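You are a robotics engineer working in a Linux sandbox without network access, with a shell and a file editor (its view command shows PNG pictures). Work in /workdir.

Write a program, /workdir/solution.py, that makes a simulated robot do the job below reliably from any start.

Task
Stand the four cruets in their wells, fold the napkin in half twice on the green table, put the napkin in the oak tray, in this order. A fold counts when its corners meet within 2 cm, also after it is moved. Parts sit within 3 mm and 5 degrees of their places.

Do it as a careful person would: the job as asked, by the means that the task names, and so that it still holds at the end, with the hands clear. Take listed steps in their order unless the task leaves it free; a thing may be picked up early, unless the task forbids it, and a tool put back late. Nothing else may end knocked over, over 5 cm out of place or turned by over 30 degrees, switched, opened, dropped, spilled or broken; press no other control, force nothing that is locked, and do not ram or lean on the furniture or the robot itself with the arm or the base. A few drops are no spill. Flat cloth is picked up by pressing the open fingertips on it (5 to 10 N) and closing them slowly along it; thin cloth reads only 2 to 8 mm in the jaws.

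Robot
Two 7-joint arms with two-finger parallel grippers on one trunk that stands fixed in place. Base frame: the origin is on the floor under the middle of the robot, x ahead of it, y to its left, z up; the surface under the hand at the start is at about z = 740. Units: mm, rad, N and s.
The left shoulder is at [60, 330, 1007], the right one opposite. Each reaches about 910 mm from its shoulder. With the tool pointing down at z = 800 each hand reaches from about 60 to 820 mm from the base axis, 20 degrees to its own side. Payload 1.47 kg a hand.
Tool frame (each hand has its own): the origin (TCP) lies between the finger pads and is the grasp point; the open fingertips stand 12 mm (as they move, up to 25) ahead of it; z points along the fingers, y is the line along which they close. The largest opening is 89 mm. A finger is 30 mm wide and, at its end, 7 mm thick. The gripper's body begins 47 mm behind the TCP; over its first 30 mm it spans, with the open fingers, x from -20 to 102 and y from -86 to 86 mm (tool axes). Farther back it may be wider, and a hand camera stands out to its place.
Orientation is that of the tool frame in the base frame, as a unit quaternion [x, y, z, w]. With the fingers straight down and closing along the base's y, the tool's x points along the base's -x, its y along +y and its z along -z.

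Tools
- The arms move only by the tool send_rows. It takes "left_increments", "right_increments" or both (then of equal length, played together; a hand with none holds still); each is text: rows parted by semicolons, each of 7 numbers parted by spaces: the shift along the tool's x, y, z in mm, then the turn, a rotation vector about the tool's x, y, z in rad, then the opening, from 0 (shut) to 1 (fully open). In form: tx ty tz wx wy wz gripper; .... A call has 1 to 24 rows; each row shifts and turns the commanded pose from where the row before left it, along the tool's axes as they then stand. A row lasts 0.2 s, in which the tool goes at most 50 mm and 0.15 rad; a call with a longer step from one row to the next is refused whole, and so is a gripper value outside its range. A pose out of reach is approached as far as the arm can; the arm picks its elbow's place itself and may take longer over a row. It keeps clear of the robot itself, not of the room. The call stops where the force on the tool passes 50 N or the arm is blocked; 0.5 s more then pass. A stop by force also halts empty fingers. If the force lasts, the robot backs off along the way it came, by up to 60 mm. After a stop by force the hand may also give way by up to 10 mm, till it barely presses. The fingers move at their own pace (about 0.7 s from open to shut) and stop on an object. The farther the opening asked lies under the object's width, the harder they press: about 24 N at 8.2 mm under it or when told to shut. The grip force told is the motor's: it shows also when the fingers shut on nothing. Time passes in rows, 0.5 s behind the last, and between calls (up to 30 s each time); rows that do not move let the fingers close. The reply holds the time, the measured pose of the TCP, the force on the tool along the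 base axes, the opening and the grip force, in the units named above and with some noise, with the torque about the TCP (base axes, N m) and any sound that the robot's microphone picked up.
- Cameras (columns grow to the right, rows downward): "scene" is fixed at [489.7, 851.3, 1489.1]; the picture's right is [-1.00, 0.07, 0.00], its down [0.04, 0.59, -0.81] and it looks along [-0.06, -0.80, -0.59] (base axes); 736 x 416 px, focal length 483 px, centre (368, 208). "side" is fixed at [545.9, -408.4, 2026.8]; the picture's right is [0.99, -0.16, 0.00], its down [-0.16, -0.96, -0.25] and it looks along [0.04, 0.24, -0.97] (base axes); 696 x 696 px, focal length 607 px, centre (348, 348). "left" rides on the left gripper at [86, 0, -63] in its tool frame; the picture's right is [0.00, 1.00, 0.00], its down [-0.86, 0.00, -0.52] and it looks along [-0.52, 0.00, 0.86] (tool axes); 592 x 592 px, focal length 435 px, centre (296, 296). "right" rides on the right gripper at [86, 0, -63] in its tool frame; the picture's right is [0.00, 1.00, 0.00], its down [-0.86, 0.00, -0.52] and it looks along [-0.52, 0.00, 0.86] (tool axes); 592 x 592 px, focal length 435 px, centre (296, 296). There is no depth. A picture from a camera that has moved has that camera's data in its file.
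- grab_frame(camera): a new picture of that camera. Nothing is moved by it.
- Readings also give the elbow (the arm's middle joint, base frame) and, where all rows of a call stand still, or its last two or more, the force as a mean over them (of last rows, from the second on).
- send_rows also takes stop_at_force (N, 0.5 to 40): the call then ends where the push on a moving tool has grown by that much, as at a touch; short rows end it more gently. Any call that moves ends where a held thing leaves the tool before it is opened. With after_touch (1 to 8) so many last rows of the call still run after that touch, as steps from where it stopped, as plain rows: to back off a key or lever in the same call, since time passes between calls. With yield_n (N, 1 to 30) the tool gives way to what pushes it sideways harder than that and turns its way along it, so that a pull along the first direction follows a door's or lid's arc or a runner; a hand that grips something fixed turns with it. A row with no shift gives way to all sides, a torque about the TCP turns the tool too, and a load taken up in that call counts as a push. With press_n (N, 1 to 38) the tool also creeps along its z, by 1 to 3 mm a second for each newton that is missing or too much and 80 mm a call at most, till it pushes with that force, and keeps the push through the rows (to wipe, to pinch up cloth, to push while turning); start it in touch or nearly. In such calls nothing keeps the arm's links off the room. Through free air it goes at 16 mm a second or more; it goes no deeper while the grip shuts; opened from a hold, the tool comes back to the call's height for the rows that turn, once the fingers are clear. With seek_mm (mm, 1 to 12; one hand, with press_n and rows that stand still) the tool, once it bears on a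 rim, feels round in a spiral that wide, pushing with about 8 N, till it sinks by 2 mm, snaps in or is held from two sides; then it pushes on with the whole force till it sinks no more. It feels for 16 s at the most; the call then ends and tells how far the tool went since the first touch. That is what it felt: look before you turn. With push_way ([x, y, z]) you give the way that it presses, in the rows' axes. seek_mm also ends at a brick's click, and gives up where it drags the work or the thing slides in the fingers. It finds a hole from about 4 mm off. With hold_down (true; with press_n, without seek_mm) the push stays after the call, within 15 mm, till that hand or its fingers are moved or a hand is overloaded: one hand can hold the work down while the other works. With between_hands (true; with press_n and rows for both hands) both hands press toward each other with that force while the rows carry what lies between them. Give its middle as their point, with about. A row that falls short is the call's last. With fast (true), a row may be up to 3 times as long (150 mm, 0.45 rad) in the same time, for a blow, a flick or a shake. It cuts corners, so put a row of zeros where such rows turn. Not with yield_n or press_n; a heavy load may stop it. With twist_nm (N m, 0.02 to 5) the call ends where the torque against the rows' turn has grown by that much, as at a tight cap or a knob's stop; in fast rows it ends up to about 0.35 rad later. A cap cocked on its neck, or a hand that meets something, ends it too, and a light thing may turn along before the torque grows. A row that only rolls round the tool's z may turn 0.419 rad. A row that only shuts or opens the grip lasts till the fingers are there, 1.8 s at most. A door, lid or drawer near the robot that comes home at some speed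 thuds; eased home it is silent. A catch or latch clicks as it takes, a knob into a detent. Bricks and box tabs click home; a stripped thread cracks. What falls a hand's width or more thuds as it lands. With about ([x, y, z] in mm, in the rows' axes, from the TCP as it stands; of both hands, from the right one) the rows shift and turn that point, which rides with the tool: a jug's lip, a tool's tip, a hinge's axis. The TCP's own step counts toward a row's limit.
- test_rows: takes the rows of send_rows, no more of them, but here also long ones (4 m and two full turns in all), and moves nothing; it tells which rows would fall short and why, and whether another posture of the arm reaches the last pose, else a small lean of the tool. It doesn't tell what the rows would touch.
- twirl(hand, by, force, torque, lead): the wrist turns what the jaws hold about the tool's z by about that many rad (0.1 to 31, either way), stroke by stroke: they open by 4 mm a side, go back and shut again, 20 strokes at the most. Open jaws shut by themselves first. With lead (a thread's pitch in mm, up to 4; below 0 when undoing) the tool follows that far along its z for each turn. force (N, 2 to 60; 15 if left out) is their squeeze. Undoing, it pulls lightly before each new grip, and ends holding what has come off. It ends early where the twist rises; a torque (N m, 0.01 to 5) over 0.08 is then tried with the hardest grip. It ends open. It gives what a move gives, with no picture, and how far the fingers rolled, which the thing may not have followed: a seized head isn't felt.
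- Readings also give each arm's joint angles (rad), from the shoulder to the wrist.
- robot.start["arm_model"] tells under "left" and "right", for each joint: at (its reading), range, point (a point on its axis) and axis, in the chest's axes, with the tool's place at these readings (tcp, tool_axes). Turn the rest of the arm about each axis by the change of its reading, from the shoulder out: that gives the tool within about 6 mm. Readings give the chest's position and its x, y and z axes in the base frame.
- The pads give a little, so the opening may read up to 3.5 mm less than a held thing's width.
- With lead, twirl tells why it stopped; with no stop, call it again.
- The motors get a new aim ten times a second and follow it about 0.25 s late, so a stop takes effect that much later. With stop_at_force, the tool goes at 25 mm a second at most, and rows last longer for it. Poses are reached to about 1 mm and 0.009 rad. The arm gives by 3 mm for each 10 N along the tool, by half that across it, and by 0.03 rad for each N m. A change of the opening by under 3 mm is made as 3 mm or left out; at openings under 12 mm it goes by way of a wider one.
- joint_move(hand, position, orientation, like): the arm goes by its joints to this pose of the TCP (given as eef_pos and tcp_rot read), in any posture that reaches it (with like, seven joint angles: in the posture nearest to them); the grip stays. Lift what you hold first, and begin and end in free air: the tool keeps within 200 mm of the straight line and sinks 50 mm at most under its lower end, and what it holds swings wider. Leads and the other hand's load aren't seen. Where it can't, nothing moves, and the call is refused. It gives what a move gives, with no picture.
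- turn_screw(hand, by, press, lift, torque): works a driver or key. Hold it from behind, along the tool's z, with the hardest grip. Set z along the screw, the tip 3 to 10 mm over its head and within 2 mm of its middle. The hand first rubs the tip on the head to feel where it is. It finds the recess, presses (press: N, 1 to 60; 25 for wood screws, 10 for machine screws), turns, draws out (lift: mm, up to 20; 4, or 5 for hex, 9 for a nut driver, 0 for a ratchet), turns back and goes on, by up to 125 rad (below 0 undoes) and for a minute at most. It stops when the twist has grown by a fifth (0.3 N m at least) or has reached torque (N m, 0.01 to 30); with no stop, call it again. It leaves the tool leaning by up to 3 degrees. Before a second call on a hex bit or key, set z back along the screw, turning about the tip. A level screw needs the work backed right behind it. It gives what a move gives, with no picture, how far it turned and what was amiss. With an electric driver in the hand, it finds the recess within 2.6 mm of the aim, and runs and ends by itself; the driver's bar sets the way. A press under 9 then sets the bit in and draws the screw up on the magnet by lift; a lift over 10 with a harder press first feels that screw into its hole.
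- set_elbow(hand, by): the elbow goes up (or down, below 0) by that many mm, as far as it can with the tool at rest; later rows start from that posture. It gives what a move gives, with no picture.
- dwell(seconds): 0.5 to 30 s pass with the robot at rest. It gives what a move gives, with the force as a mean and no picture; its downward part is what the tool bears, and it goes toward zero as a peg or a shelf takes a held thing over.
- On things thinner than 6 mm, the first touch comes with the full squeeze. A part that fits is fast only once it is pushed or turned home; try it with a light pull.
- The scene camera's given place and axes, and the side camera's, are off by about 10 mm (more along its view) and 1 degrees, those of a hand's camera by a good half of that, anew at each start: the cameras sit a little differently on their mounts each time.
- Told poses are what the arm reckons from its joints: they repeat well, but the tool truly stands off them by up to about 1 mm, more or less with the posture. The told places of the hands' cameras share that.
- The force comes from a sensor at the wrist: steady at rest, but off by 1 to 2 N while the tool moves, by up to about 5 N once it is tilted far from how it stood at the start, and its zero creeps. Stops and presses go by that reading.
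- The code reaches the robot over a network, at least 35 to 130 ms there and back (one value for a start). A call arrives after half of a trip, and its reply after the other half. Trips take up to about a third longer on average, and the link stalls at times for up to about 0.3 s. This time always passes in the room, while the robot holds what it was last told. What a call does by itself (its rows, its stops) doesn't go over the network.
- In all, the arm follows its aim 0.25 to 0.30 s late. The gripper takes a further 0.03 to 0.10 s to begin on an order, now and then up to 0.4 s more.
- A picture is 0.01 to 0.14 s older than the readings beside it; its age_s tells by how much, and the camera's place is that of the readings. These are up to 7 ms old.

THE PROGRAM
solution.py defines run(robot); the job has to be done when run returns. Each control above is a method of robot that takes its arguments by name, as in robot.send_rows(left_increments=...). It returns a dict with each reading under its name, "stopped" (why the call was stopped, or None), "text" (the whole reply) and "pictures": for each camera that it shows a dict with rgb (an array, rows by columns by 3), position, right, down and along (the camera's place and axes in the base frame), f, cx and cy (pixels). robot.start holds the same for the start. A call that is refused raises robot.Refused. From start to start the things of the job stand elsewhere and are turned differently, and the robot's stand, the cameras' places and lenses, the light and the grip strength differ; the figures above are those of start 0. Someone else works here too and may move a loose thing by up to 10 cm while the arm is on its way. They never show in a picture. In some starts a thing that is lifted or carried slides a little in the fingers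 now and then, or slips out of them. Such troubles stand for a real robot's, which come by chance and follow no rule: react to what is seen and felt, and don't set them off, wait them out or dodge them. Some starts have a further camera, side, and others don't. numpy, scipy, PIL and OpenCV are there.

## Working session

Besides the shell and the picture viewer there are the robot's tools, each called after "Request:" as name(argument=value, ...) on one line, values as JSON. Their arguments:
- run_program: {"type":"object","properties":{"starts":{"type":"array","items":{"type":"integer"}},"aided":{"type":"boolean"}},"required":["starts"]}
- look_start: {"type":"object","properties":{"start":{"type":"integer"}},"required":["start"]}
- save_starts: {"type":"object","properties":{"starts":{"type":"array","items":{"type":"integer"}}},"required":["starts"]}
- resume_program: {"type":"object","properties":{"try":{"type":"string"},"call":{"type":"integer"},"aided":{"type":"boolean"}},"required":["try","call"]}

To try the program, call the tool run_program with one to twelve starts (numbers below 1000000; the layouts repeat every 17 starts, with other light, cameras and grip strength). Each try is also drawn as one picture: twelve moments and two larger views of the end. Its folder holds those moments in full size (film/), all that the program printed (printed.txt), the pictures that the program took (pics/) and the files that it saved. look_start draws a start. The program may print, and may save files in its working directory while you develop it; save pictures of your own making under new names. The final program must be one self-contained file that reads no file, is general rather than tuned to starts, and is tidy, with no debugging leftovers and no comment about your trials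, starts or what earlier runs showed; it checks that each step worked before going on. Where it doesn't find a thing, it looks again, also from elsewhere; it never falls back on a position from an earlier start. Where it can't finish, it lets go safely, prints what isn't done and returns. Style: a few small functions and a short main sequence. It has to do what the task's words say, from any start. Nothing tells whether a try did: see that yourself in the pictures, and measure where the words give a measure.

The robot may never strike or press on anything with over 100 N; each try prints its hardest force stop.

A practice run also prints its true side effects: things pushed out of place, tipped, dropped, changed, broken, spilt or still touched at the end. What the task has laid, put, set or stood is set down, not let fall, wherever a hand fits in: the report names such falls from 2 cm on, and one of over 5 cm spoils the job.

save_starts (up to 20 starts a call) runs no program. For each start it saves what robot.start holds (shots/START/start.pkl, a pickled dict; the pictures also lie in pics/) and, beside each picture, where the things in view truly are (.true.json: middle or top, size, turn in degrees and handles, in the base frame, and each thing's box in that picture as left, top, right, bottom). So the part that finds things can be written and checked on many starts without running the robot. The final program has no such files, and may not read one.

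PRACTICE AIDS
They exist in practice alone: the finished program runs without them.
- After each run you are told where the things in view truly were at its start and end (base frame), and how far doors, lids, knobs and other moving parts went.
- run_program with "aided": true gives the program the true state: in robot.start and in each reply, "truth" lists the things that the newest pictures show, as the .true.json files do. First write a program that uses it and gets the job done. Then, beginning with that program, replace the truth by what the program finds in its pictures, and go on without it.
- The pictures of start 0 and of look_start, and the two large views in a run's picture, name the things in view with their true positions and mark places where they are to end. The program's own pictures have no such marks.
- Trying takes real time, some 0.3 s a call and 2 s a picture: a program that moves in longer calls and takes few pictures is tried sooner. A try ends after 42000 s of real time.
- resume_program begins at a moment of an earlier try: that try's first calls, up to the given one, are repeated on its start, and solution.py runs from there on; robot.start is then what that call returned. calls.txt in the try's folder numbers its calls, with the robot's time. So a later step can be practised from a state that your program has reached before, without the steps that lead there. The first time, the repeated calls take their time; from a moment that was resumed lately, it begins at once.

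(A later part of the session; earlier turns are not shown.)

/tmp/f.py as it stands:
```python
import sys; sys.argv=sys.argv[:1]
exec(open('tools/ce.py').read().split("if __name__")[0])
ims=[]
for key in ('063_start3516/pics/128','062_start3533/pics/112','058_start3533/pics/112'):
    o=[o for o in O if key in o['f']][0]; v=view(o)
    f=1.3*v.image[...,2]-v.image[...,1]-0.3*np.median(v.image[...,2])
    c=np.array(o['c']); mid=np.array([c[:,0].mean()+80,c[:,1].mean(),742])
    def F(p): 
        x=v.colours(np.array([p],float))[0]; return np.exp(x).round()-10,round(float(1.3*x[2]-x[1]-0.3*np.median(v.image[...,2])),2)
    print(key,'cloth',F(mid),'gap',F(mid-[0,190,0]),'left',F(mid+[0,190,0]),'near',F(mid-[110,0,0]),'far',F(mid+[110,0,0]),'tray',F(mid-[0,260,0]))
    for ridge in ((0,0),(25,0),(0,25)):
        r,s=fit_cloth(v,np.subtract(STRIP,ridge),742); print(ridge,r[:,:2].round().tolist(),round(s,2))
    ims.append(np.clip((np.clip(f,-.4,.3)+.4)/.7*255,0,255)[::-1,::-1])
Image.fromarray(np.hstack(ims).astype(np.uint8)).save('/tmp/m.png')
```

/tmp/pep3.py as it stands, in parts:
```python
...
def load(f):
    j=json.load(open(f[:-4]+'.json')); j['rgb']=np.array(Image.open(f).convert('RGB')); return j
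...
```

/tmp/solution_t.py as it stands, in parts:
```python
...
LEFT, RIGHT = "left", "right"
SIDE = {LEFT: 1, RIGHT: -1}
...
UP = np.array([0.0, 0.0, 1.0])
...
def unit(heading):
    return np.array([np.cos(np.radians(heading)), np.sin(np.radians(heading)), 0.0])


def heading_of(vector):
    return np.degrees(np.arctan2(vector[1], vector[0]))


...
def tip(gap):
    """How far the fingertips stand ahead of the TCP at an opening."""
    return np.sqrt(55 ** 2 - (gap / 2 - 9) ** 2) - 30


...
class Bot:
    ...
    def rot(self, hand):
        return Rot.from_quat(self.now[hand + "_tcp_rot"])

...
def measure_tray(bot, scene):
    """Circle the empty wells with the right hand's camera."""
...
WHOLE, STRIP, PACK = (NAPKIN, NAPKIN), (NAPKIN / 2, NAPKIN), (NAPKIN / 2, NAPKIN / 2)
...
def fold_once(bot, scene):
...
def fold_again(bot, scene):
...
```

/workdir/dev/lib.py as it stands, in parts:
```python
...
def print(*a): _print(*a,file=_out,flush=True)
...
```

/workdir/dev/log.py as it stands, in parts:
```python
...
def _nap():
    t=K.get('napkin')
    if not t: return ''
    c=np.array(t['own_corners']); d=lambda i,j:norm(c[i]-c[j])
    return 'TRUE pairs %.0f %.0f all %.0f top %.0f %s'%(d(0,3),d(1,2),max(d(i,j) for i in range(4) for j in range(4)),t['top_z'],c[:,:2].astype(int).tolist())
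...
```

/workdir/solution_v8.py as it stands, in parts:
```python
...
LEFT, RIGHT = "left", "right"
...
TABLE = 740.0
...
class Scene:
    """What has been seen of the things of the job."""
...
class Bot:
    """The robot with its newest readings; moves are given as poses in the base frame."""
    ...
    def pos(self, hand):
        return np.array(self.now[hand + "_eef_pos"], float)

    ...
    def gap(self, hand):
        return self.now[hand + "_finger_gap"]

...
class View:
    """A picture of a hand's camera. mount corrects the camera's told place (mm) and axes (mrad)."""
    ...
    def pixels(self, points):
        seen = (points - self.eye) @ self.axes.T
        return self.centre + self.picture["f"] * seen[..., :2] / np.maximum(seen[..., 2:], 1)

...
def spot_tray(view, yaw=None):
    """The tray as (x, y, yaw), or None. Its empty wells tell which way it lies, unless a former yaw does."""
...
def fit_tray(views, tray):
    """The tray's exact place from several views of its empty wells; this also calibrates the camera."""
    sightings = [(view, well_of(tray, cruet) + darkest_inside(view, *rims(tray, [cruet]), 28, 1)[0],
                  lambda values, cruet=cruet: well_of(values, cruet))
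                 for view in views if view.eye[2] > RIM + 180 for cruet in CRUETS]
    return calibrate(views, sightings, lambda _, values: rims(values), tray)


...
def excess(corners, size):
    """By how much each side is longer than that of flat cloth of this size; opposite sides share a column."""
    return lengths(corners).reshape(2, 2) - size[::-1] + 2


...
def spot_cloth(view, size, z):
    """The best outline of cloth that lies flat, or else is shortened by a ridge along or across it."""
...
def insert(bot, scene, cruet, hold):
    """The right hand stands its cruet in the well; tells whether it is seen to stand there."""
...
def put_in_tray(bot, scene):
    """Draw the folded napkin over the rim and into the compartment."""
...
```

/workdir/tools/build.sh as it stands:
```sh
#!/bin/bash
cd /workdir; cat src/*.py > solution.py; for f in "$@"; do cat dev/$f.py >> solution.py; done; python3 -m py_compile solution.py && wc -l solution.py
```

```bash
cd /workdir && cat > /tmp/st.py <<'E'
import sys, json, glob, numpy as np
sys.path.insert(0,'/workdir')
from PIL import Image
import solution_v8 as S
fs=sorted(glob.glob('/workdir/runs/082_start3676/pics/*_right.png')); mount=np.zeros(6)
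def view(f):
    j=json.load(open(f[:-4]+'.json')); j['rgb']=np.array(Image.open(f).convert('RGB')); return S.View(j,mount)
tray=S.fit_tray([view(f) for f in fs[2:8]],S.spot_tray(view(fs[1])))
np.set_printoptions(precision=1,suppress=True,linewidth=170)
print('tray',tray,'mount',mount.round(2).tolist(),file=sys.stderr)
for f,size in zip(fs[-8:],[S.STRIP,S.STRIP,S.PACK,None]+[S.PACK]*4):
    if size:
        c,sh=S.spot_cloth(view(f),size,S.TABLE+2); print(f[-13:],c[:,:2].round().tolist(),S.excess(c,size).ravel(),round(sh,2),file=sys.stderr)
        if f==fs[-6]: nap=c
print(f"_TRAY={tray.round(2).tolist()}; _MOUNT={mount.round(2).tolist()}; _NAP={nap.round(1).tolist()}")
E
python3 /tmp/st.py > /tmp/consts.txt; (echo; echo; cat /tmp/consts.txt; cat <<'E'
import pickle
def _run(robot):
    if 'arm_model' not in robot.start:
        robot.start['arm_model']=pickle.load(open(sorted(__import__('glob').glob('/workdir/shots/*/start.pkl'))[0],'rb'))['arm_model']
    bot,scene=Bot(robot),Scene(); bot.mount[RIGHT][:]=_MOUNT; scene.tray=np.array(_TRAY); scene.napkin=np.array(_NAP)
    try: put_in_tray(bot,scene); print('DONE')
    except Failed as e: print('Stopped',e)
_th=thickness
def thickness(bot,hand):
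    t=_th(bot,hand); print('thickness %.2f'%t,bot.gap(hand),bot.now[hand+'_grasp_force'],bot.pos(hand)); return t
E
) > dev/e43.py; tools/build.sh log e43
```

```text
1328 solution.pytray [ 561.  -328.     0.1] mount [-0.03, 2.36, 9.71, 19.12, -5.4, -0.52]
290_right.png [[610.0, -159.0], [612.0, 180.0], [445.0, 180.0], [440.0, -162.0]] [ 1.2 -1.   3.4  1.2] 0.94
320_right.png [[604.0, -165.0], [613.0, 171.0], [439.0, 181.0], [442.0, -160.0]] [-2.3  6.3  3.8 -5.8] 0.8
350_right.png [[587.0, -50.0], [587.0, 118.0], [400.0, 125.0], [417.0, -60.0]] [ 0.1 19.5 17.   2.3] 0.81
372_right.png [[585.0, -52.0], [592.0, 119.0], [401.0, 126.0], [419.0, -56.0]] [ 3.1 23.3 15.1 -1.4] 0.72
390_right.png [[588.0, -56.0], [580.0, 116.0], [406.0, 130.0], [416.0, -44.0]] [3.6 6.7 6.4 4. ] 0.74
409_right.png [[585.0, -35.0], [595.0, 122.0], [402.0, 141.0], [417.0, -40.0]] [-10.4  26.4  13.7   0.7] 0.72
429_right.png [[589.0, -50.0], [601.0, 119.0], [399.0, 131.0], [420.0, -39.0]] [ 0.8 34.   3.5  1.2] 0.79
```

Request:
resume_program(try="082_start3676", call=308, aided=true)

```text
start 3676: the program ran to its end; ended at 467 s after 22 calls; force stops 0; side effects: none; picture: runs/083_start3676/film.png
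truly, at the start (base frame, mm): salt shaker middle [575.0, 254.0, 771.0], turned 114.0 degrees; pepper shaker middle [456.0, 369.0, 773.0], turned 58.0 degrees; vinegar cruet middle [428.0, 229.0, 785.0], turned -125.0 degrees; oil cruet middle [605.0, 356.0, 785.0], turned -62.0 degrees; napkin middle [563.0, 6.0, 741.0], its own corners [[766.0, -120.0, 741.0], [689.0, 204.0, 741.0], [362.0, 130.0, 741.0], [434.0, -193.0, 741.0]], 100% lying open; green table top [745.0, -33.0, 740.0], turned 90.0 degrees; oak tray top [524.0, -330.0, 748.0], turned 90.0 degrees; oak tray middle [560.0, -330.0, 752.0], turned -90.0 degrees
truly, at the end (base frame, mm): salt shaker middle [680.0, -232.0, 779.0], turned 99.0 degrees; pepper shaker middle [680.0, -288.0, 781.0], turned 11.0 degrees; vinegar cruet middle [680.0, -349.0, 793.0], turned -123.0 degrees; oil cruet middle [681.0, -418.0, 793.0], turned -88.0 degrees; napkin middle [526.0, -334.0, 751.0], its own corners [[457.0, -242.0, 750.0], [456.0, -244.0, 751.0], [429.0, -272.0, 749.0], [454.0, -249.0, 749.0]], 28% lying open; green table top [745.0, -33.0, 740.0], turned 90.0 degrees; oak tray top [524.0, -330.0, 748.0], turned 90.0 degrees; oak tray middle [560.0, -330.0, 752.0], turned -90.0 degrees; tray leaflet middle [968.0, -187.0, 873.0], turned -73.0 degrees
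```

```bash
cd /workdir && tools/build.sh && cmp solution.py solution_v8.py && echo "final build restored"
```

```text
1247 solution.py
final build restored
```

Request:
run_program(starts=[3680,3681,3682,3683,3685,3686,3687,3688,3689,3690,3691,3692], aided=false)

```text
start 3680: the program ran to its end; ended at 652 s after 437 calls; force stops 0; side effects: none; picture: runs/084_start3680/film.png
truly, at the start (base frame, mm): salt shaker middle [315.0, 330.0, 771.0], turned -113.0 degrees; pepper shaker middle [484.0, 406.0, 773.0], turned 5.0 degrees; vinegar cruet middle [437.0, 273.0, 785.0], turned 61.0 degrees; oil cruet middle [549.0, 380.0, 785.0], turned -164.0 degrees; napkin middle [428.0, 4.0, 741.0], its own corners [[613.0, -146.0, 741.0], [577.0, 188.0, 741.0], [243.0, 152.0, 741.0], [275.0, -177.0, 741.0]], 100% lying open; green table top [595.0, -33.0, 740.0], turned 90.0 degrees; oak tray top [374.0, -330.0, 748.0], turned 90.0 degrees; oak tray middle [410.0, -330.0, 752.0], turned -90.0 degrees; tray leaflet middle [802.0, -276.0, 873.0], turned -79.0 degrees
truly, at the end (base frame, mm): salt shaker middle [530.0, -233.0, 779.0], turned -111.0 degrees; pepper shaker middle [530.0, -287.0, 781.0], turned -10.0 degrees; vinegar cruet middle [530.0, -350.0, 793.0], turned 58.0 degrees; oil cruet middle [531.0, -418.0, 793.0], turned 179.0 degrees; napkin middle [368.0, -333.0, 751.0], its own corners [[292.0, -248.0, 749.0], [297.0, -247.0, 751.0], [269.0, -273.0, 749.0], [286.0, -261.0, 749.0]], 28% lying open; green table top [595.0, -33.0, 740.0], turned 90.0 degrees; oak tray top [374.0, -330.0, 748.0], turned 90.0 degrees; oak tray middle [410.0, -330.0, 752.0], turned -90.0 degrees; tray leaflet middle [802.0, -276.0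, 873.0], turned -79.0 degrees
Stopped: the corners of the napkin have come apart on the way into the tray. Not done: put it in the tray.

start 3681: the program ran to its end; ended at 441 s after 313 calls; force stops 0; side effects: none; picture: runs/084_start3681/film.png
truly, at the start (base frame, mm): salt shaker middle [593.0, 268.0, 771.0], turned 111.0 degrees; pepper shaker middle [343.0, 316.0, 773.0], turned -168.0 degrees; vinegar cruet middle [490.0, 387.0, 785.0], turned 0.0 degrees; oil cruet middle [766.0, 340.0, 785.0], turned -51.0 degrees; napkin middle [447.0, 63.0, 741.0], its own corners [[642.0, -75.0, 741.0], [583.0, 256.0, 741.0], [254.0, 198.0, 741.0], [307.0, -129.0, 741.0]], 100% lying open; green table top [645.0, -33.0, 740.0], turned 90.0 degrees; oak tray top [424.0, -330.0, 748.0], turned 90.0 degrees; oak tray middle [460.0, -330.0, 752.0], turned -90.0 degrees
truly, at the end (base frame, mm): salt shaker middle [580.0, -233.0, 779.0], turned 100.0 degrees; pepper shaker middle [580.0, -289.0, 781.0], turned 158.0 degrees; vinegar cruet middle [581.0, -349.0, 793.0], turned -32.0 degrees; oil cruet middle [579.0, -417.0, 793.0], turned -80.0 degrees; napkin middle [423.0, -329.0, 750.0], its own corners [[345.0, -246.0, 749.0], [345.0, -246.0, 750.0], [344.0, -245.0, 751.0], [345.0, -250.0, 749.0]], 25% lying open; green table top [645.0, -33.0, 740.0], turned 90.0 degrees; oak tray top [424.0, -330.0, 748.0], turned 90.0 degrees; oak tray middle [460.0, -330.0, 752.0], turned -90.0 degrees; tray leaflet middle [850.0, -193.0, 873.0], turned -98.0 degrees
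The cruets stand in their wells and the folded napkin lies in the tray.

start 3682: the program ran to its end; ended at 350 s after 245 calls; force stops 0; side effects: none; picture: runs/084_start3682/film.png
truly, at the start (base frame, mm): salt shaker middle [468.0, 98.0, 772.0], turned -145.0 degrees; pepper shaker middle [372.0, 79.0, 774.0], turned -16.0 degrees; vinegar cruet middle [440.0, 207.0, 785.0], turned 92.0 degrees; oil cruet middle [516.0, 232.0, 785.0], turned -21.0 degrees; napkin middle [410.0, -77.0, 742.0], its own corners [[610.0, -204.0, 741.0], [540.0, 114.0, 741.0], [213.0, 50.0, 741.0], [278.0, -273.0, 741.0]], 98% lying open; green table top [595.0, -183.0, 740.0], turned 90.0 degrees; oak tray top [374.0, -480.0, 748.0], turned 90.0 degrees; oak tray middle [410.0, -480.0, 752.0], turned -90.0 degrees; tray leaflet middle [811.0, -372.0, 873.0], turned -99.0 degrees
truly, at the end (base frame, mm): salt shaker middle [532.0, -385.0, 779.0], turned -111.0 degrees; pepper shaker middle [532.0, -440.0, 781.0], turned -19.0 degrees; vinegar cruet middle [532.0, -500.0, 793.0], turned 7.0 degrees; oil cruet middle [532.0, -568.0, 793.0], turned -44.0 degrees; napkin middle [376.0, -479.0, 750.0], its own corners [[299.0, -396.0, 750.0], [298.0, -395.0, 751.0], [297.0, -395.0, 752.0], [299.0, -399.0, 749.0]], 26% lying open; green table top [595.0, -183.0, 740.0], turned 90.0 degrees; oak tray top [376.0, -480.0, 748.0], turned 90.0 degrees; oak tray middle [412.0, -481.0, 752.0], turned -90.0 degrees; tray leaflet middle [811.0, -372.0, 873.0], turned -99.0 degrees
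The cruets stand in their wells and the folded napkin lies in the tray.

start 3683: the program ran to its end; ended at 404 s after 277 calls; force stops 0; side effects: none; picture: runs/084_start3683/film.png
truly, at the start (base frame, mm): salt shaker middle [424.0, 228.0, 771.0], turned 151.0 degrees; pepper shaker middle [724.0, 218.0, 773.0], turned 13.0 degrees; vinegar cruet middle [520.0, 232.0, 785.0], turned 95.0 degrees; oil cruet middle [713.0, 292.0, 785.0], turned -131.0 degrees; napkin middle [518.0, 11.0, 741.0], its own corners [[707.0, -134.0, 741.0], [661.0, 200.0, 741.0], [329.0, 154.0, 741.0], [371.0, -174.0, 741.0]], 100% lying open; green table top [695.0, -33.0, 740.0], turned 90.0 degrees; oak tray top [474.0, -330.0, 748.0], turned 90.0 degrees; oak tray middle [510.0, -330.0, 752.0], turned -90.0 degrees
truly, at the end (base frame, mm): salt shaker middle [631.0, -233.0, 779.0], turned -155.0 degrees; pepper shaker middle [630.0, -289.0, 781.0], turned 0.0 degrees; vinegar cruet middle [631.0, -348.0, 793.0], turned 82.0 degrees; oil cruet middle [631.0, -417.0, 793.0], turned -149.0 degrees; napkin middle [474.0, -329.0, 750.0], its own corners [[400.0, -244.0, 749.0], [398.0, -243.0, 751.0], [397.0, -243.0, 752.0], [399.0, -247.0, 749.0]], 26% lying open; green table top [695.0, -33.0, 740.0], turned 90.0 degrees; oak tray top [474.0, -330.0, 748.0], turned 90.0 degrees; oak tray middle [510.0, -330.0, 752.0], turned -90.0 degrees; tray leaflet middle [928.0, -227.0, 873.0], turned -94.0 degrees
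The cruets stand in their wells and the folded napkin lies in the tray.

start 3685: the program ran to its end; ended at 384 s after 263 calls; force stops 0; side effects: none; picture: runs/084_start3685/film.png
truly, at the start (base frame, mm): salt shaker middle [390.0, 163.0, 771.0], turned -85.0 degrees; pepper shaker middle [387.0, 339.0, 773.0], turned -53.0 degrees; vinegar cruet middle [342.0, 250.0, 785.0], turned -61.0 degrees; oil cruet middle [699.0, 331.0, 785.0], turned 25.0 degrees; napkin middle [417.0, -29.0, 741.0], its own corners [[605.0, -175.0, 741.0], [562.0, 158.0, 741.0], [229.0, 115.0, 741.0], [268.0, -213.0, 741.0]], 100% lying open; green table top [595.0, -83.0, 740.0], turned 90.0 degrees; oak tray top [374.0, -380.0, 748.0], turned 90.0 degrees; oak tray middle [410.0, -380.0, 752.0], turned -90.0 degrees; tray leaflet middle [771.0, -316.0, 873.0], turned -97.0 degrees
truly, at the end (base frame, mm): salt shaker middle [530.0, -284.0, 779.0], turned -81.0 degrees; pepper shaker middle [531.0, -337.0, 781.0], turned -106.0 degrees; vinegar cruet middle [531.0, -399.0, 793.0], turned -64.0 degrees; oil cruet middle [531.0, -468.0, 793.0], turned 14.0 degrees; napkin middle [373.0, -378.0, 750.0], its own corners [[296.0, -295.0, 749.0], [295.0, -295.0, 750.0], [292.0, -295.0, 751.0], [294.0, -298.0, 749.0]], 26% lying open; green table top [595.0, -83.0, 740.0], turned 90.0 degrees; oak tray top [374.0, -380.0, 748.0], turned 90.0 degrees; oak tray middle [410.0, -380.0, 752.0], turned -90.0 degrees; tray leaflet middle [771.0, -316.0, 873.0], turned -97.0 degrees
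The cruets stand in their wells and the folded napkin lies in the tray.

start 3686: the program ran to its end; ended at 441 s after 295 calls; force stops 0; side effects: none; picture: runs/084_start3686/film.png
truly, at the start (base frame, mm): salt shaker middle [550.0, 281.0, 771.0], turned -129.0 degrees; pepper shaker middle [653.0, 342.0, 773.0], turned 91.0 degrees; vinegar cruet middle [408.0, 330.0, 785.0], turned 124.0 degrees; oil cruet middle [737.0, 279.0, 785.0], turned -90.0 degrees; napkin middle [521.0, 6.0, 741.0], its own corners [[701.0, -150.0, 741.0], [675.0, 186.0, 741.0], [341.0, 160.0, 741.0], [363.0, -170.0, 741.0]], 100% lying open; green table top [695.0, -33.0, 740.0], turned 90.0 degrees; oak tray top [474.0, -330.0, 748.0], turned 90.0 degrees; oak tray middle [510.0, -330.0, 752.0], turned -90.0 degrees; tray leaflet middle [841.0, -302.0, 873.0], turned -93.0 degrees
truly, at the end (base frame, mm): salt shaker middle [630.0, -232.0, 779.0], turned -147.0 degrees; pepper shaker middle [629.0, -287.0, 781.0], turned 68.0 degrees; vinegar cruet middle [629.0, -350.0, 793.0], turned 108.0 degrees; oil cruet middle [630.0, -416.0, 793.0], turned -108.0 degrees; napkin middle [474.0, -326.0, 750.0], its own corners [[396.0, -244.0, 750.0], [394.0, -244.0, 751.0], [393.0, -243.0, 752.0], [397.0, -246.0, 749.0]], 26% lying open; green table top [695.0, -33.0, 740.0], turned 90.0 degrees; oak tray top [474.0, -330.0, 748.0], turned 90.0 degrees; oak tray middle [510.0, -330.0, 752.0], turned -90.0 degrees; tray leaflet middle [841.0, -302.0, 873.0], turned -93.0 degrees
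The cruets stand in their wells and the folded napkin lies in the tray.

start 3687: the program ran to its end; ended at 393 s after 276 calls; force stops 0; side effects: none; picture: runs/084_start3687/film.png
truly, at the start (base frame, mm): salt shaker middle [736.0, 235.0, 771.0], turned -85.0 degrees; pepper shaker middle [496.0, 252.0, 773.0], turned -148.0 degrees; vinegar cruet middle [276.0, 271.0, 785.0], turned 28.0 degrees; oil cruet middle [433.0, 206.0, 785.0], turned -1.0 degrees; napkin middle [419.0, -33.0, 741.0], its own corners [[617.0, -167.0, 741.0], [552.0, 164.0, 741.0], [223.0, 98.0, 741.0], [283.0, -227.0, 741.0]], 100% lying open; green table top [595.0, -83.0, 740.0], turned 90.0 degrees; oak tray top [374.0, -380.0, 748.0], turned 90.0 degrees; oak tray middle [410.0, -380.0, 752.0], turned -90.0 degrees
truly, at the end (base frame, mm): salt shaker middle [530.0, -282.0, 779.0], turned -108.0 degrees; pepper shaker middle [531.0, -338.0, 781.0], turned -154.0 degrees; vinegar cruet middle [531.0, -399.0, 793.0], turned 32.0 degrees; oil cruet middle [530.0, -468.0, 793.0], turned -6.0 degrees; napkin middle [375.0, -380.0, 750.0], its own corners [[300.0, -296.0, 749.0], [298.0, -295.0, 750.0], [297.0, -294.0, 751.0], [299.0, -299.0, 749.0]], 26% lying open; green table top [595.0, -83.0, 740.0], turned 90.0 degrees; oak tray top [374.0, -380.0, 748.0], turned 90.0 degrees; oak tray middle [410.0, -380.0, 752.0], turned -90.0 degrees; tray leaflet middle [796.0, -339.0, 873.0], turned -75.0 degrees
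The cruets stand in their wells and the folded napkin lies in the tray.

start 3688: the program ran to its end; ended at 413 s after 277 calls; force stops 0; side effects: none; picture: runs/084_start3688/film.png
truly, at the start (base frame, mm): salt shaker middle [389.0, 217.0, 771.0], turned 177.0 degrees; pepper shaker middle [458.0, 300.0, 773.0], turned -67.0 degrees; vinegar cruet middle [601.0, 383.0, 785.0], turned -100.0 degrees; oil cruet middle [683.0, 265.0, 785.0], turned 56.0 degrees; napkin middle [578.0, 68.0, 742.0], its own corners [[768.0, -73.0, 741.0], [723.0, 249.0, 741.0], [390.0, 204.0, 740.0], [432.0, -116.0, 741.0]], 98% lying open; green table top [745.0, -33.0, 740.0], turned 90.0 degrees; oak tray top [524.0, -330.0, 748.0], turned 90.0 degrees; oak tray middle [560.0, -330.0, 752.0], turned -90.0 degrees
truly, at the end (base frame, mm): salt shaker middle [680.0, -233.0, 779.0], turned 179.0 degrees; pepper shaker middle [680.0, -287.0, 781.0], turned -81.0 degrees; vinegar cruet middle [680.0, -348.0, 793.0], turned -127.0 degrees; oil cruet middle [680.0, -416.0, 793.0], turned 37.0 degrees; napkin middle [524.0, -329.0, 750.0], its own corners [[448.0, -246.0, 750.0], [446.0, -246.0, 751.0], [445.0, -245.0, 752.0], [449.0, -249.0, 749.0]], 26% lying open; green table top [745.0, -33.0, 740.0], turned 90.0 degrees; oak tray top [524.0, -330.0, 748.0], turned 90.0 degrees; oak tray middle [560.0, -330.0, 752.0], turned -90.0 degrees; tray leaflet middle [978.0, -222.0, 873.0], turned -94.0 degrees
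The cruets stand in their wells and the folded napkin lies in the tray.

start 3689: the program ran to its end; ended at 433 s after 277 calls; force stops 0; side effects: none; picture: runs/084_start3689/film.png
truly, at the start (base frame, mm): salt shaker middle [670.0, 241.0, 771.0], turned 95.0 degrees; pepper shaker middle [401.0, 217.0, 773.0], turned 11.0 degrees; vinegar cruet middle [487.0, 240.0, 785.0], turned -128.0 degrees; oil cruet middle [587.0, 194.0, 785.0], turned 138.0 degrees; napkin middle [531.0, -85.0, 741.0], its own corners [[723.0, -226.0, 741.0], [671.0, 106.0, 741.0], [339.0, 54.0, 741.0], [387.0, -273.0, 741.0]], 100% lying open; green table top [695.0, -133.0, 740.0], turned 90.0 degrees; oak tray top [474.0, -430.0, 748.0], turned 90.0 degrees; oak tray middle [510.0, -430.0, 752.0], turned -90.0 degrees
truly, at the end (base frame, mm): salt shaker middle [630.0, -332.0, 779.0], turned 43.0 degrees; pepper shaker middle [631.0, -389.0, 781.0], turned 56.0 degrees; vinegar cruet middle [630.0, -449.0, 793.0], turned -146.0 degrees; oil cruet middle [631.0, -516.0, 793.0], turned 123.0 degrees; napkin middle [474.0, -429.0, 750.0], its own corners [[398.0, -345.0, 750.0], [396.0, -345.0, 751.0], [395.0, -344.0, 752.0], [398.0, -348.0, 749.0]], 26% lying open; green table top [695.0, -133.0, 740.0], turned 90.0 degrees; oak tray top [474.0, -430.0, 748.0], turned 90.0 degrees; oak tray middle [510.0, -430.0, 752.0], turned -90.0 degrees; tray leaflet middle [906.0, -317.0, 873.0], turned -104.0 degrees
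The cruets stand in their wells and the folded napkin lies in the tray.

start 3690: the program ran to its end; ended at 454 s after 295 calls; force stops 0; side effects: none; picture: runs/084_start3690/film.png
truly, at the start (base frame, mm): salt shaker middle [371.0, 152.0, 771.0], turned -142.0 degrees; pepper shaker middle [664.0, 115.0, 773.0], turned 132.0 degrees; vinegar cruet middle [674.0, 187.0, 785.0], turned 78.0 degrees; oil cruet middle [439.0, 161.0, 785.0], turned 8.0 degrees; napkin middle [467.0, -134.0, 741.0], its own corners [[650.0, -287.0, 741.0], [619.0, 48.0, 741.0], [284.0, 17.0, 741.0], [312.0, -313.0, 741.0]], 100% lying open; green table top [645.0, -183.0, 740.0], turned 90.0 degrees; oak tray top [424.0, -480.0, 748.0], turned 90.0 degrees; oak tray middle [460.0, -480.0, 752.0], turned -90.0 degrees
truly, at the end (base frame, mm): salt shaker middle [577.0, -382.0, 779.0], turned 123.0 degrees; pepper shaker middle [579.0, -437.0, 781.0], turned 107.0 degrees; vinegar cruet middle [580.0, -498.0, 793.0], turned 40.0 degrees; oil cruet middle [579.0, -566.0, 793.0], turned 9.0 degrees; napkin middle [425.0, -477.0, 750.0], its own corners [[350.0, -392.0, 749.0], [348.0, -392.0, 750.0], [347.0, -392.0, 751.0], [349.0, -396.0, 749.0]], 26% lying open; green table top [645.0, -183.0, 740.0], turned 90.0 degrees; oak tray top [423.0, -480.0, 748.0], turned 90.0 degrees; oak tray middle [459.0, -480.0, 752.0], turned -90.0 degrees; tray leaflet middle [832.0, -409.0, 873.0], turned -76.0 degrees
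The cruets stand in their wells and the folded napkin lies in the tray.

start 3691: the program ran to its end; ended at 496 s after 330 calls; force stops 0; side effects: none; picture: runs/084_start3691/film.png
truly, at the start (base frame, mm): salt shaker middle [296.0, 328.0, 771.0], turned -48.0 degrees; pepper shaker middle [296.0, 390.0, 773.0], turned -177.0 degrees; vinegar cruet middle [480.0, 376.0, 785.0], turned 64.0 degrees; oil cruet middle [706.0, 302.0, 785.0], turned 84.0 degrees; napkin middle [445.0, 82.0, 741.0], its own corners [[636.0, -60.0, 741.0], [586.0, 272.0, 741.0], [254.0, 222.0, 741.0], [300.0, -106.0, 741.0]], 100% lying open; green table top [595.0, 17.0, 740.0], turned 90.0 degrees; oak tray top [374.0, -280.0, 748.0], turned 90.0 degrees; oak tray middle [410.0, -280.0, 752.0], turned -90.0 degrees
truly, at the end (base frame, mm): salt shaker middle [529.0, -184.0, 779.0], turned -79.0 degrees; pepper shaker middle [531.0, -238.0, 781.0], turned 144.0 degrees; vinegar cruet middle [530.0, -299.0, 793.0], turned 29.0 degrees; oil cruet middle [530.0, -368.0, 793.0], turned 56.0 degrees; napkin middle [373.0, -292.0, 751.0], its own corners [[302.0, -206.0, 749.0], [296.0, -208.0, 750.0], [290.0, -213.0, 750.0], [290.0, -217.0, 749.0]], 25% lying open; green table top [595.0, 17.0, 740.0], turned 90.0 degrees; oak tray top [374.0, -280.0, 748.0], turned 90.0 degrees; oak tray middle [410.0, -280.0, 752.0], turned -90.0 degrees; tray leaflet middle [816.0, -183.0, 873.0], turned -99.0 degrees
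The cruets stand in their wells and the folded napkin lies in the tray.

start 3692: the program ran to its end; ended at 415 s after 279 calls; force stops 0; side effects: none; picture: runs/084_start3692/film.png
truly, at the start (base frame, mm): salt shaker middle [350.0, 285.0, 771.0], turned 160.0 degrees; pepper shaker middle [638.0, 226.0, 773.0], turned -82.0 degrees; vinegar cruet middle [701.0, 211.0, 785.0], turned -20.0 degrees; oil cruet middle [471.0, 261.0, 785.0], turned -67.0 degrees; napkin middle [494.0, -27.0, 741.0], its own corners [[690.0, -162.0, 741.0], [627.0, 168.0, 741.0], [298.0, 106.0, 741.0], [356.0, -219.0, 741.0]], 100% lying open; green table top [695.0, -83.0, 740.0], turned 90.0 degrees; oak tray top [474.0, -380.0, 748.0], turned 90.0 degrees; oak tray middle [510.0, -380.0, 752.0], turned -90.0 degrees
truly, at the end (base frame, mm): salt shaker middle [630.0, -282.0, 779.0], turned 155.0 degrees; pepper shaker middle [630.0, -337.0, 781.0], turned -98.0 degrees; vinegar cruet middle [630.0, -399.0, 793.0], turned -37.0 degrees; oil cruet middle [630.0, -466.0, 793.0], turned -79.0 degrees; napkin middle [475.0, -377.0, 750.0], its own corners [[400.0, -292.0, 749.0], [399.0, -292.0, 750.0], [398.0, -292.0, 751.0], [398.0, -297.0, 749.0]], 26% lying open; green table top [695.0, -83.0, 740.0], turned 90.0 degrees; oak tray top [474.0, -380.0, 748.0], turned 90.0 degrees; oak tray middle [510.0, -380.0, 752.0], turned -90.0 degrees; tray leaflet middle [867.0, -306.0, 873.0], turned -92.0 degrees
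The cruets stand in their wells and the folded napkin lies in the tray.
```

```bash
cd /workdir && cat > tools/nap.py <<'E'
# montage of the napkin looks of unaided tries, rectified to the table
import sys, json, glob, os, numpy as np, cv2
sys.path.insert(0,'/workdir')
from PIL import Image, ImageDraw
from solution_v8 import View, TABLE
rows=[]
for d in sys.argv[1:]:
    row=[]
    for f in sorted(glob.glob(f'/workdir/runs/{d}/pics/*_right.png')):
        j=json.load(open(f[:-4]+'.json'))
        if abs(j['position'][2]-1183)<6 and j['along'][0]<-0.4 or abs(j['position'][2]-1183)<6 and abs(j['along'][1])<0.05:
            j['rgb']=np.array(Image.open(f).convert('RGB')); v=View(j,np.zeros(6))
            X,Y=np.meshgrid(np.arange(360,660,1.4),np.arange(-220,240,1.4),indexing='ij')
            p=v.pixels(np.stack([X,Y,X*0+TABLE+2],-1)).astype(np.float32)
            t=Image.fromarray(cv2.remap(j['rgb'],p,None,cv2.INTER_LINEAR)); ImageDraw.Draw(t).text((3,3),d[-4:]+' '+os.path.basename(f)[:3],fill=(255,255,0)); row.append(t)
    rows.append(row[1:])
w,h=rows[0][0].size; C=5; n=sum((len(r)+C-1)//C for r in rows)
im=Image.new('RGB',(w*C,h*n)); y=0
for r in rows:
    for i,t in enumerate(r): im.paste(t,(w*(i%C),h*(y+i//C)))
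    y+=(len(r)+C-1)//C
im.save('/tmp/nap.png')
E
python3 tools/nap.py 084_start3680 084_start3691 082_start3676 073_start3641
```

```text
(no output)
```

View /tmp/nap.png

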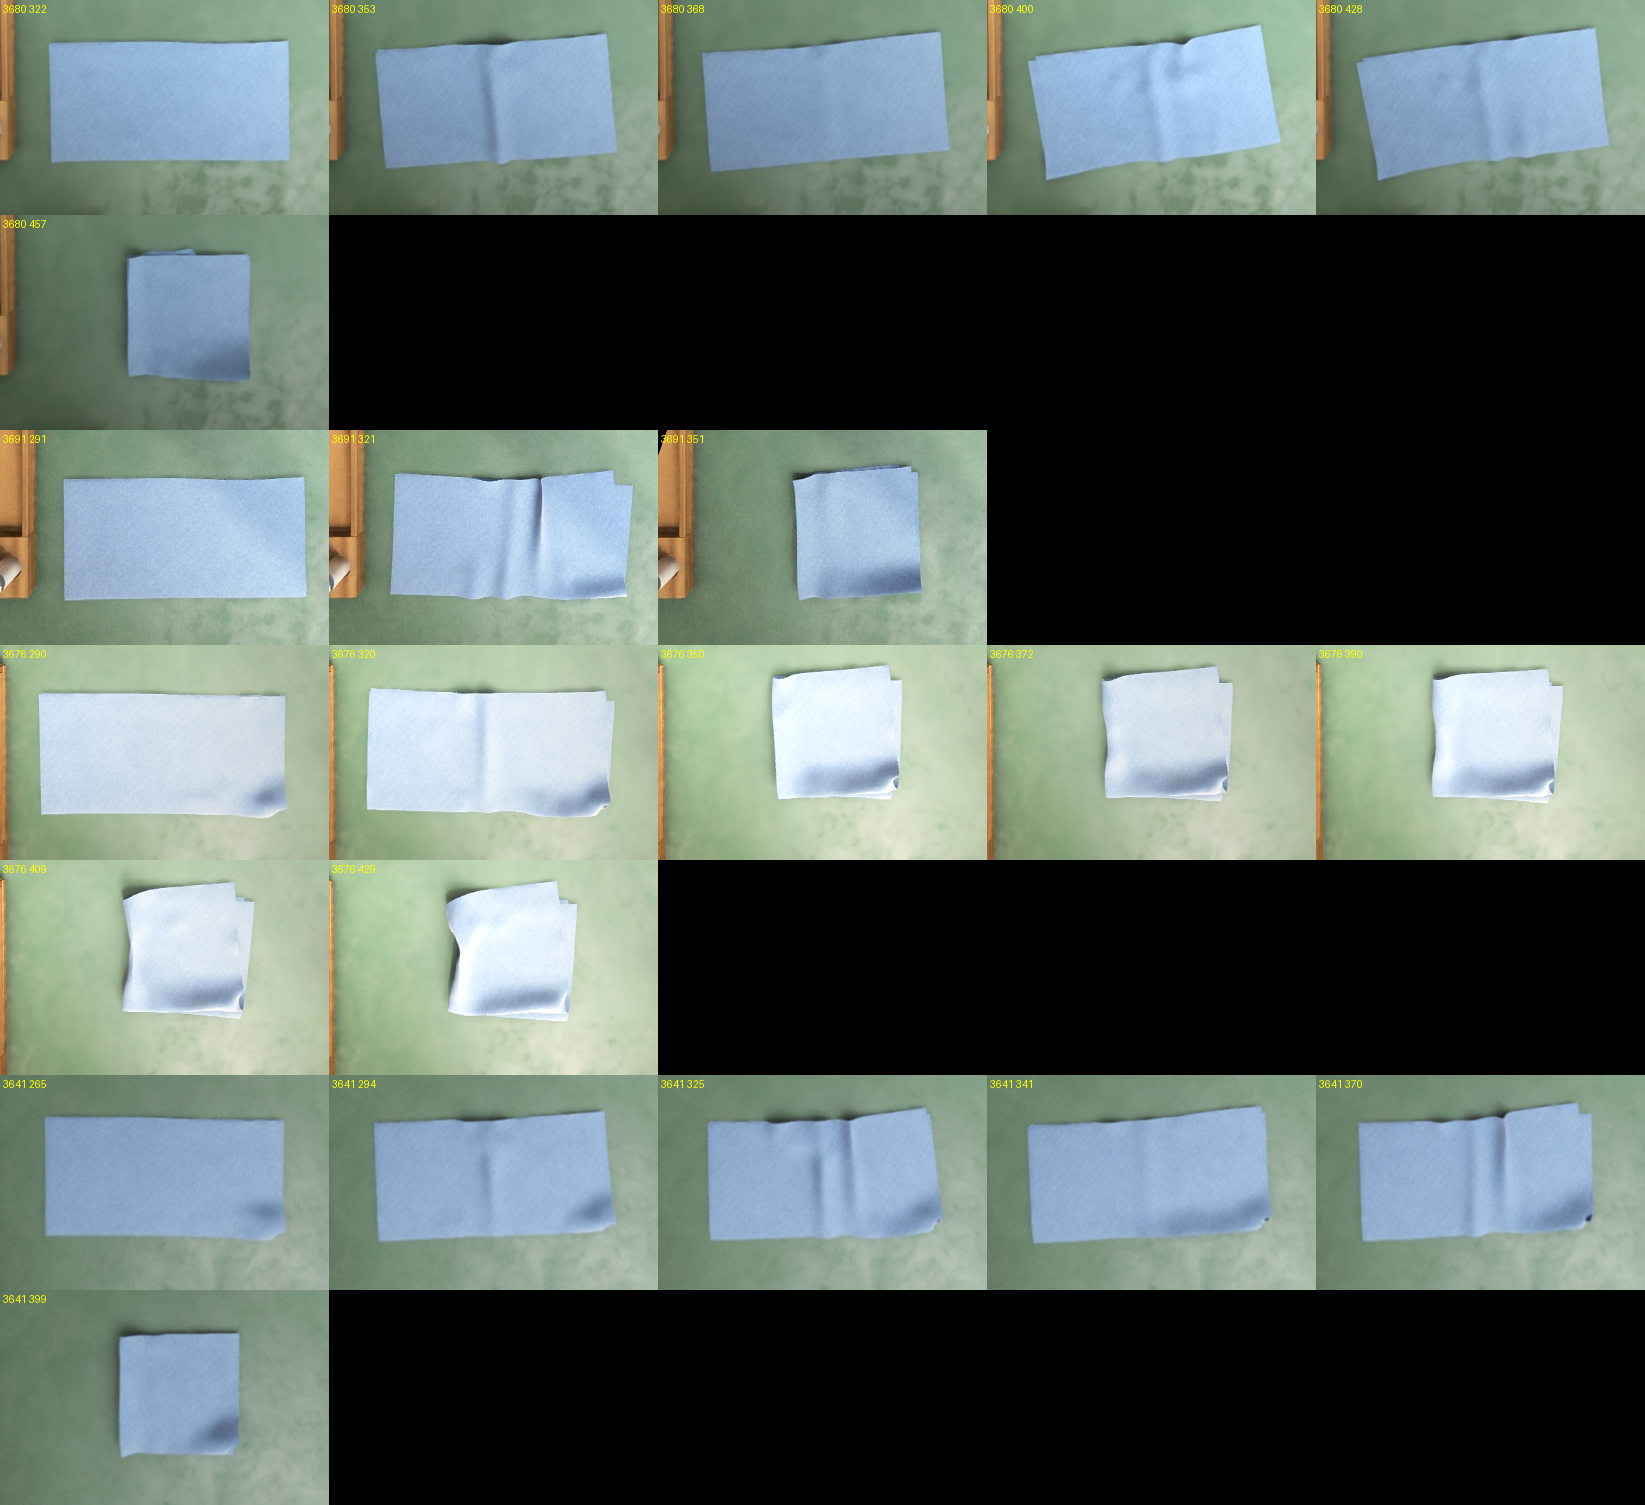

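```bash
cd /workdir && python3 - <<'E'
import glob,json,os
out=[]
for d in sorted(glob.glob('runs/0[4-8]*_start3*')):
    if os.path.exists(d+'/log.txt') or not os.path.exists(d+'/calls.txt'): continue
    n=0
    for f in sorted(glob.glob(d+'/pics/*_right.json')):
        j=json.load(open(f))
        if abs(j['position'][2]-1183)<6 and abs(j['along'][1])<0.05: n+=1
    if n: out.append((d[5:8],int(d[-4:]),n))
import collections
print(collections.Counter(n for *_,n in out), len(out))
print([(r,s,n) for r,s,n in out if n>3])
E
for i in 28 29 34 35 36 37 39; do echo "== e$i: $(grep -m2 -v '^$' dev/e$i.py | cut -c1-200)"; done; cat dev/e36.py | head -50 | cut -c1-170
```

```text
Counter({3: 68, 4: 15, 5: 5, 7: 3, 14: 2, 15: 1, 8: 1}) 95
[('045', 3571, 7), ('045', 3572, 5), ('051', 3605, 14), ('051', 3610, 14), ('051', 3611, 15), ('051', 3614, 5), ('069', 3621, 4), ('069', 3622, 5), ('069', 3623, 4), ('069', 3624, 4), ('069', 3625, 4), ('069', 3626, 5), ('069', 3627, 4), ('069', 3628, 4), ('069', 3629, 4), ('069', 3630, 4), ('069', 3631, 4), ('069', 3632, 4), ('073', 3641, 7), ('079', 3654, 5), ('080', 3658, 4), ('080', 3659, 4), ('080', 3666, 4), ('082', 3670, 4), ('082', 3676, 8), ('084', 3680, 7), ('084', 3691, 4)]
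== e28: def lay2(bot, ends, rots, heading, lean, aheads, heights, ts, gap=24, up=3):
    paths = {hand: [] for hand in ends}
== e29: def _peek(bot,tag):
    v=bot.look(RIGHT); t=K.get('napkin')
== e34: from PIL import Image
def _peek(bot,tag,cams=('scene',)):
== e35: from PIL import Image
def _peek(bot,tag,cams=('right',)):
== e36: from PIL import Image
STARTS=[3516,3518,3521,3523,3527,3540,3525,3528,3530,3533,3535,3538]
== e37: from PIL import Image
STARTS=[3516,3518,3521,3523,3527,3540,3525,3528,3530,3533,3535,3538]
== e39: from PIL import Image
STARTS=[3516,3518,3521,3523,3527,3540,3525,3528,3530,3533,3535,3538]


from PIL import Image
STARTS=[3516,3518,3521,3523,3527,3540,3525,3528,3530,3533,3535,3538]
def _snap(bot,tag):
    r=bot.robot.grab_frame(camera='right')
    Image.fromarray(np.asarray(r['pictures']['right']['rgb'],np.uint8)).save('pk_%s_right.png'%tag)

def _pinch2(bot,scene,i,inset=16.5,lean=14,F=16,op=48,rows=6,take=False):
    far_right, far_left, near_left, near_right = scene.napkin
    yaw = heading_of(far_left + near_left - far_right - near_right) - 90
    middle, half = scene.napkin.mean(axis=0), np.mean(lengths(scene.napkin)[1::2]) / 2
    far, near = middle + unit(yaw) * (half - 18) + UP * 1.8, middle - unit(yaw) * (half - inset) + UP * max(1,2.5*lean/14)
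    spots = {LEFT: (far, down(yaw + 180, 10, yaw + 180), 0), RIGHT: (near, down(yaw, lean, yaw), 0)}
    c=np.array(K['napkin']['own_corners']); u=unit(yaw); v=unit(yaw+90)
    pro=((c[2]-c[1])@u,(c[3]-c[0])@u); edge=(c[0]+c[1])@u/2
    bot.swing(LEFT, far + [30, 200, 190], down(yaw + 180), -180)
    bot.swing(RIGHT, near + UP * 130, down(yaw), -35)
    bot.go(LEFT, far + UP * 130)
    rec={}
    b0=globals()['bear_on']; r0=globals()['release']
    def bo(b,sp,o,f):
        b0(b,sp,o,f); rec['corner']=(b.pos(RIGHT)+b.rot(RIGHT).apply([15,0,tip(o)]))@u-edge
        rec['side']=[b.pos(RIGHT)@v-(c[0]+c[1])@v/2,b.pos(RIGHT)@v-(c[2]+c[3])@v/2,b.pos(LEFT)@v-c.mean(0)@v]
    def rl(b,h,a):
        rec['g']=[(b.gap(x),round(b.now[x+'_grasp_force'])) for x in SIDE]; _snap(b,'a%d'%i); r0(b,h,a)
    globals()['bear_on']=bo; globals()['release']=rl
    held=pinch(bot, spots, op, F, rows, {LEFT: 2.2, RIGHT: 2.9} if take else {LEFT:99,RIGHT:99})
    globals()['bear_on']=b0; globals()['release']=r0
    if held: rec['g']=[(bot.gap(x),round(bot.now[x+'_grasp_force'])) for x in SIDE]
    print('PINCH',json.dumps(dict(i=i,v=[inset,lean,F,op,rows],pro=np.round(pro).tolist(),corner=round(rec['corner'],1),side=np.round(rec['side']).tolist(),g=rec['g'])))
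    if held:
        crease = np.array([FOLDING_PLACE[0] - 65, middle[1] - 40, TABLE])
        ends = {hand: crease + [(norm(far - near) / 2 + 1) * SIDE[hand], 0, 0] for hand in SIDE}
        lay(bot, ends, {LEFT: down(180, 10, 180), RIGHT: down(0, lean, 0)}, -90, 15)
        scene.napkin = np.array([crease + [0, 70, 0]] * 4)
    bot.go(LEFT, bot.pos(LEFT) + [0, 350, 30])
    return held

def _run(robot):
    k=STARTS.index(startno())
    bot,scene=Bot(robot),Scene(); measure_tray(bot,scene)
    try:
        flatten(bot,scene,WHOLE)
        if not lay_strip(bot,scene): print('V nostrip'); return
        for i in range(4):
            flatten(bot,scene,STRIP)
            _pinch2(bot,scene,i,**VAR[(i+k)%len(VAR)])
    except Failed as e: print('Stopped',e)
```

```bash
cd /workdir && cat > dev/e44.py <<'E'


# second-fold pinch: readings and true geometry of each try
_rec={}
_th=thickness
def thickness(bot,hand):
    for h in SIDE: _rec[h]=[round(_th(bot,h),2),round(bot.now[h+'_grasp_force'])]
    return _th(bot,hand)
_bo=bear_on
def bear_on(b,sp,o,f):
    _bo(b,sp,o,f); _rec['at']={h:(b.pos(h)+b.rot(h).apply([0,0,tip(o)])) for h in sp}; _rec['F']=[b.now[h+'_force'][2] for h in sp]
_lp=lay_pack
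def lay_pack(bot,scene):
    c=np.array(K['napkin']['own_corners']); _rec.clear(); s=scene.napkin.copy()
    held=_lp(bot,scene)
    u=unit(heading_of(s[1]+s[2]-s[0]-s[3])-90); v=np.cross(UP,u)
    o=c[np.argsort(c@v)]; R,L=o[:2],o[2:]; pr=np.abs([(R[0]-R[1])@u,(L[0]-L[1])@u]); a=_rec['at']
    print('PINCH',held,'L',_rec[LEFT],'R',_rec[RIGHT],'layers',pr.round(),'in %.1f'%(a[RIGHT]@u-c.mean(0)@u),'side %.1f %.1f'%(a[LEFT]@v-c.mean(0)@v,a[RIGHT]@v-c.mean(0)@v),'z %.1f %.1f'%(a[LEFT][2]-TABLE,a[RIGHT][2]-TABLE),'F',np.round(_rec['F']))
    return held
def _run(robot):
    bot,scene=Bot(robot),Scene(); measure_tray(bot,scene)
    try:
        fold_once(bot,scene); fold_again(bot,scene); print('PACK',_nap()[:24]); put_in_tray(bot,scene)
    except Failed as e: print('Stopped',e)
E
tools/build.sh log e44; cat > tools/r44.sh <<'E'
#!/bin/bash
for d in runs/$1_*; do echo "== ${d#*start}"; grep -E "^V |PINCH|PACK|Stopped|Error|^END" $d/log.txt | sed 's/END real [0-9]* t [0-9.]* TRUE/END/; s/ top .*//' | cut -c1-130; done
E
chmod +x tools/r44.sh
```

```text
1339 solution.py
```

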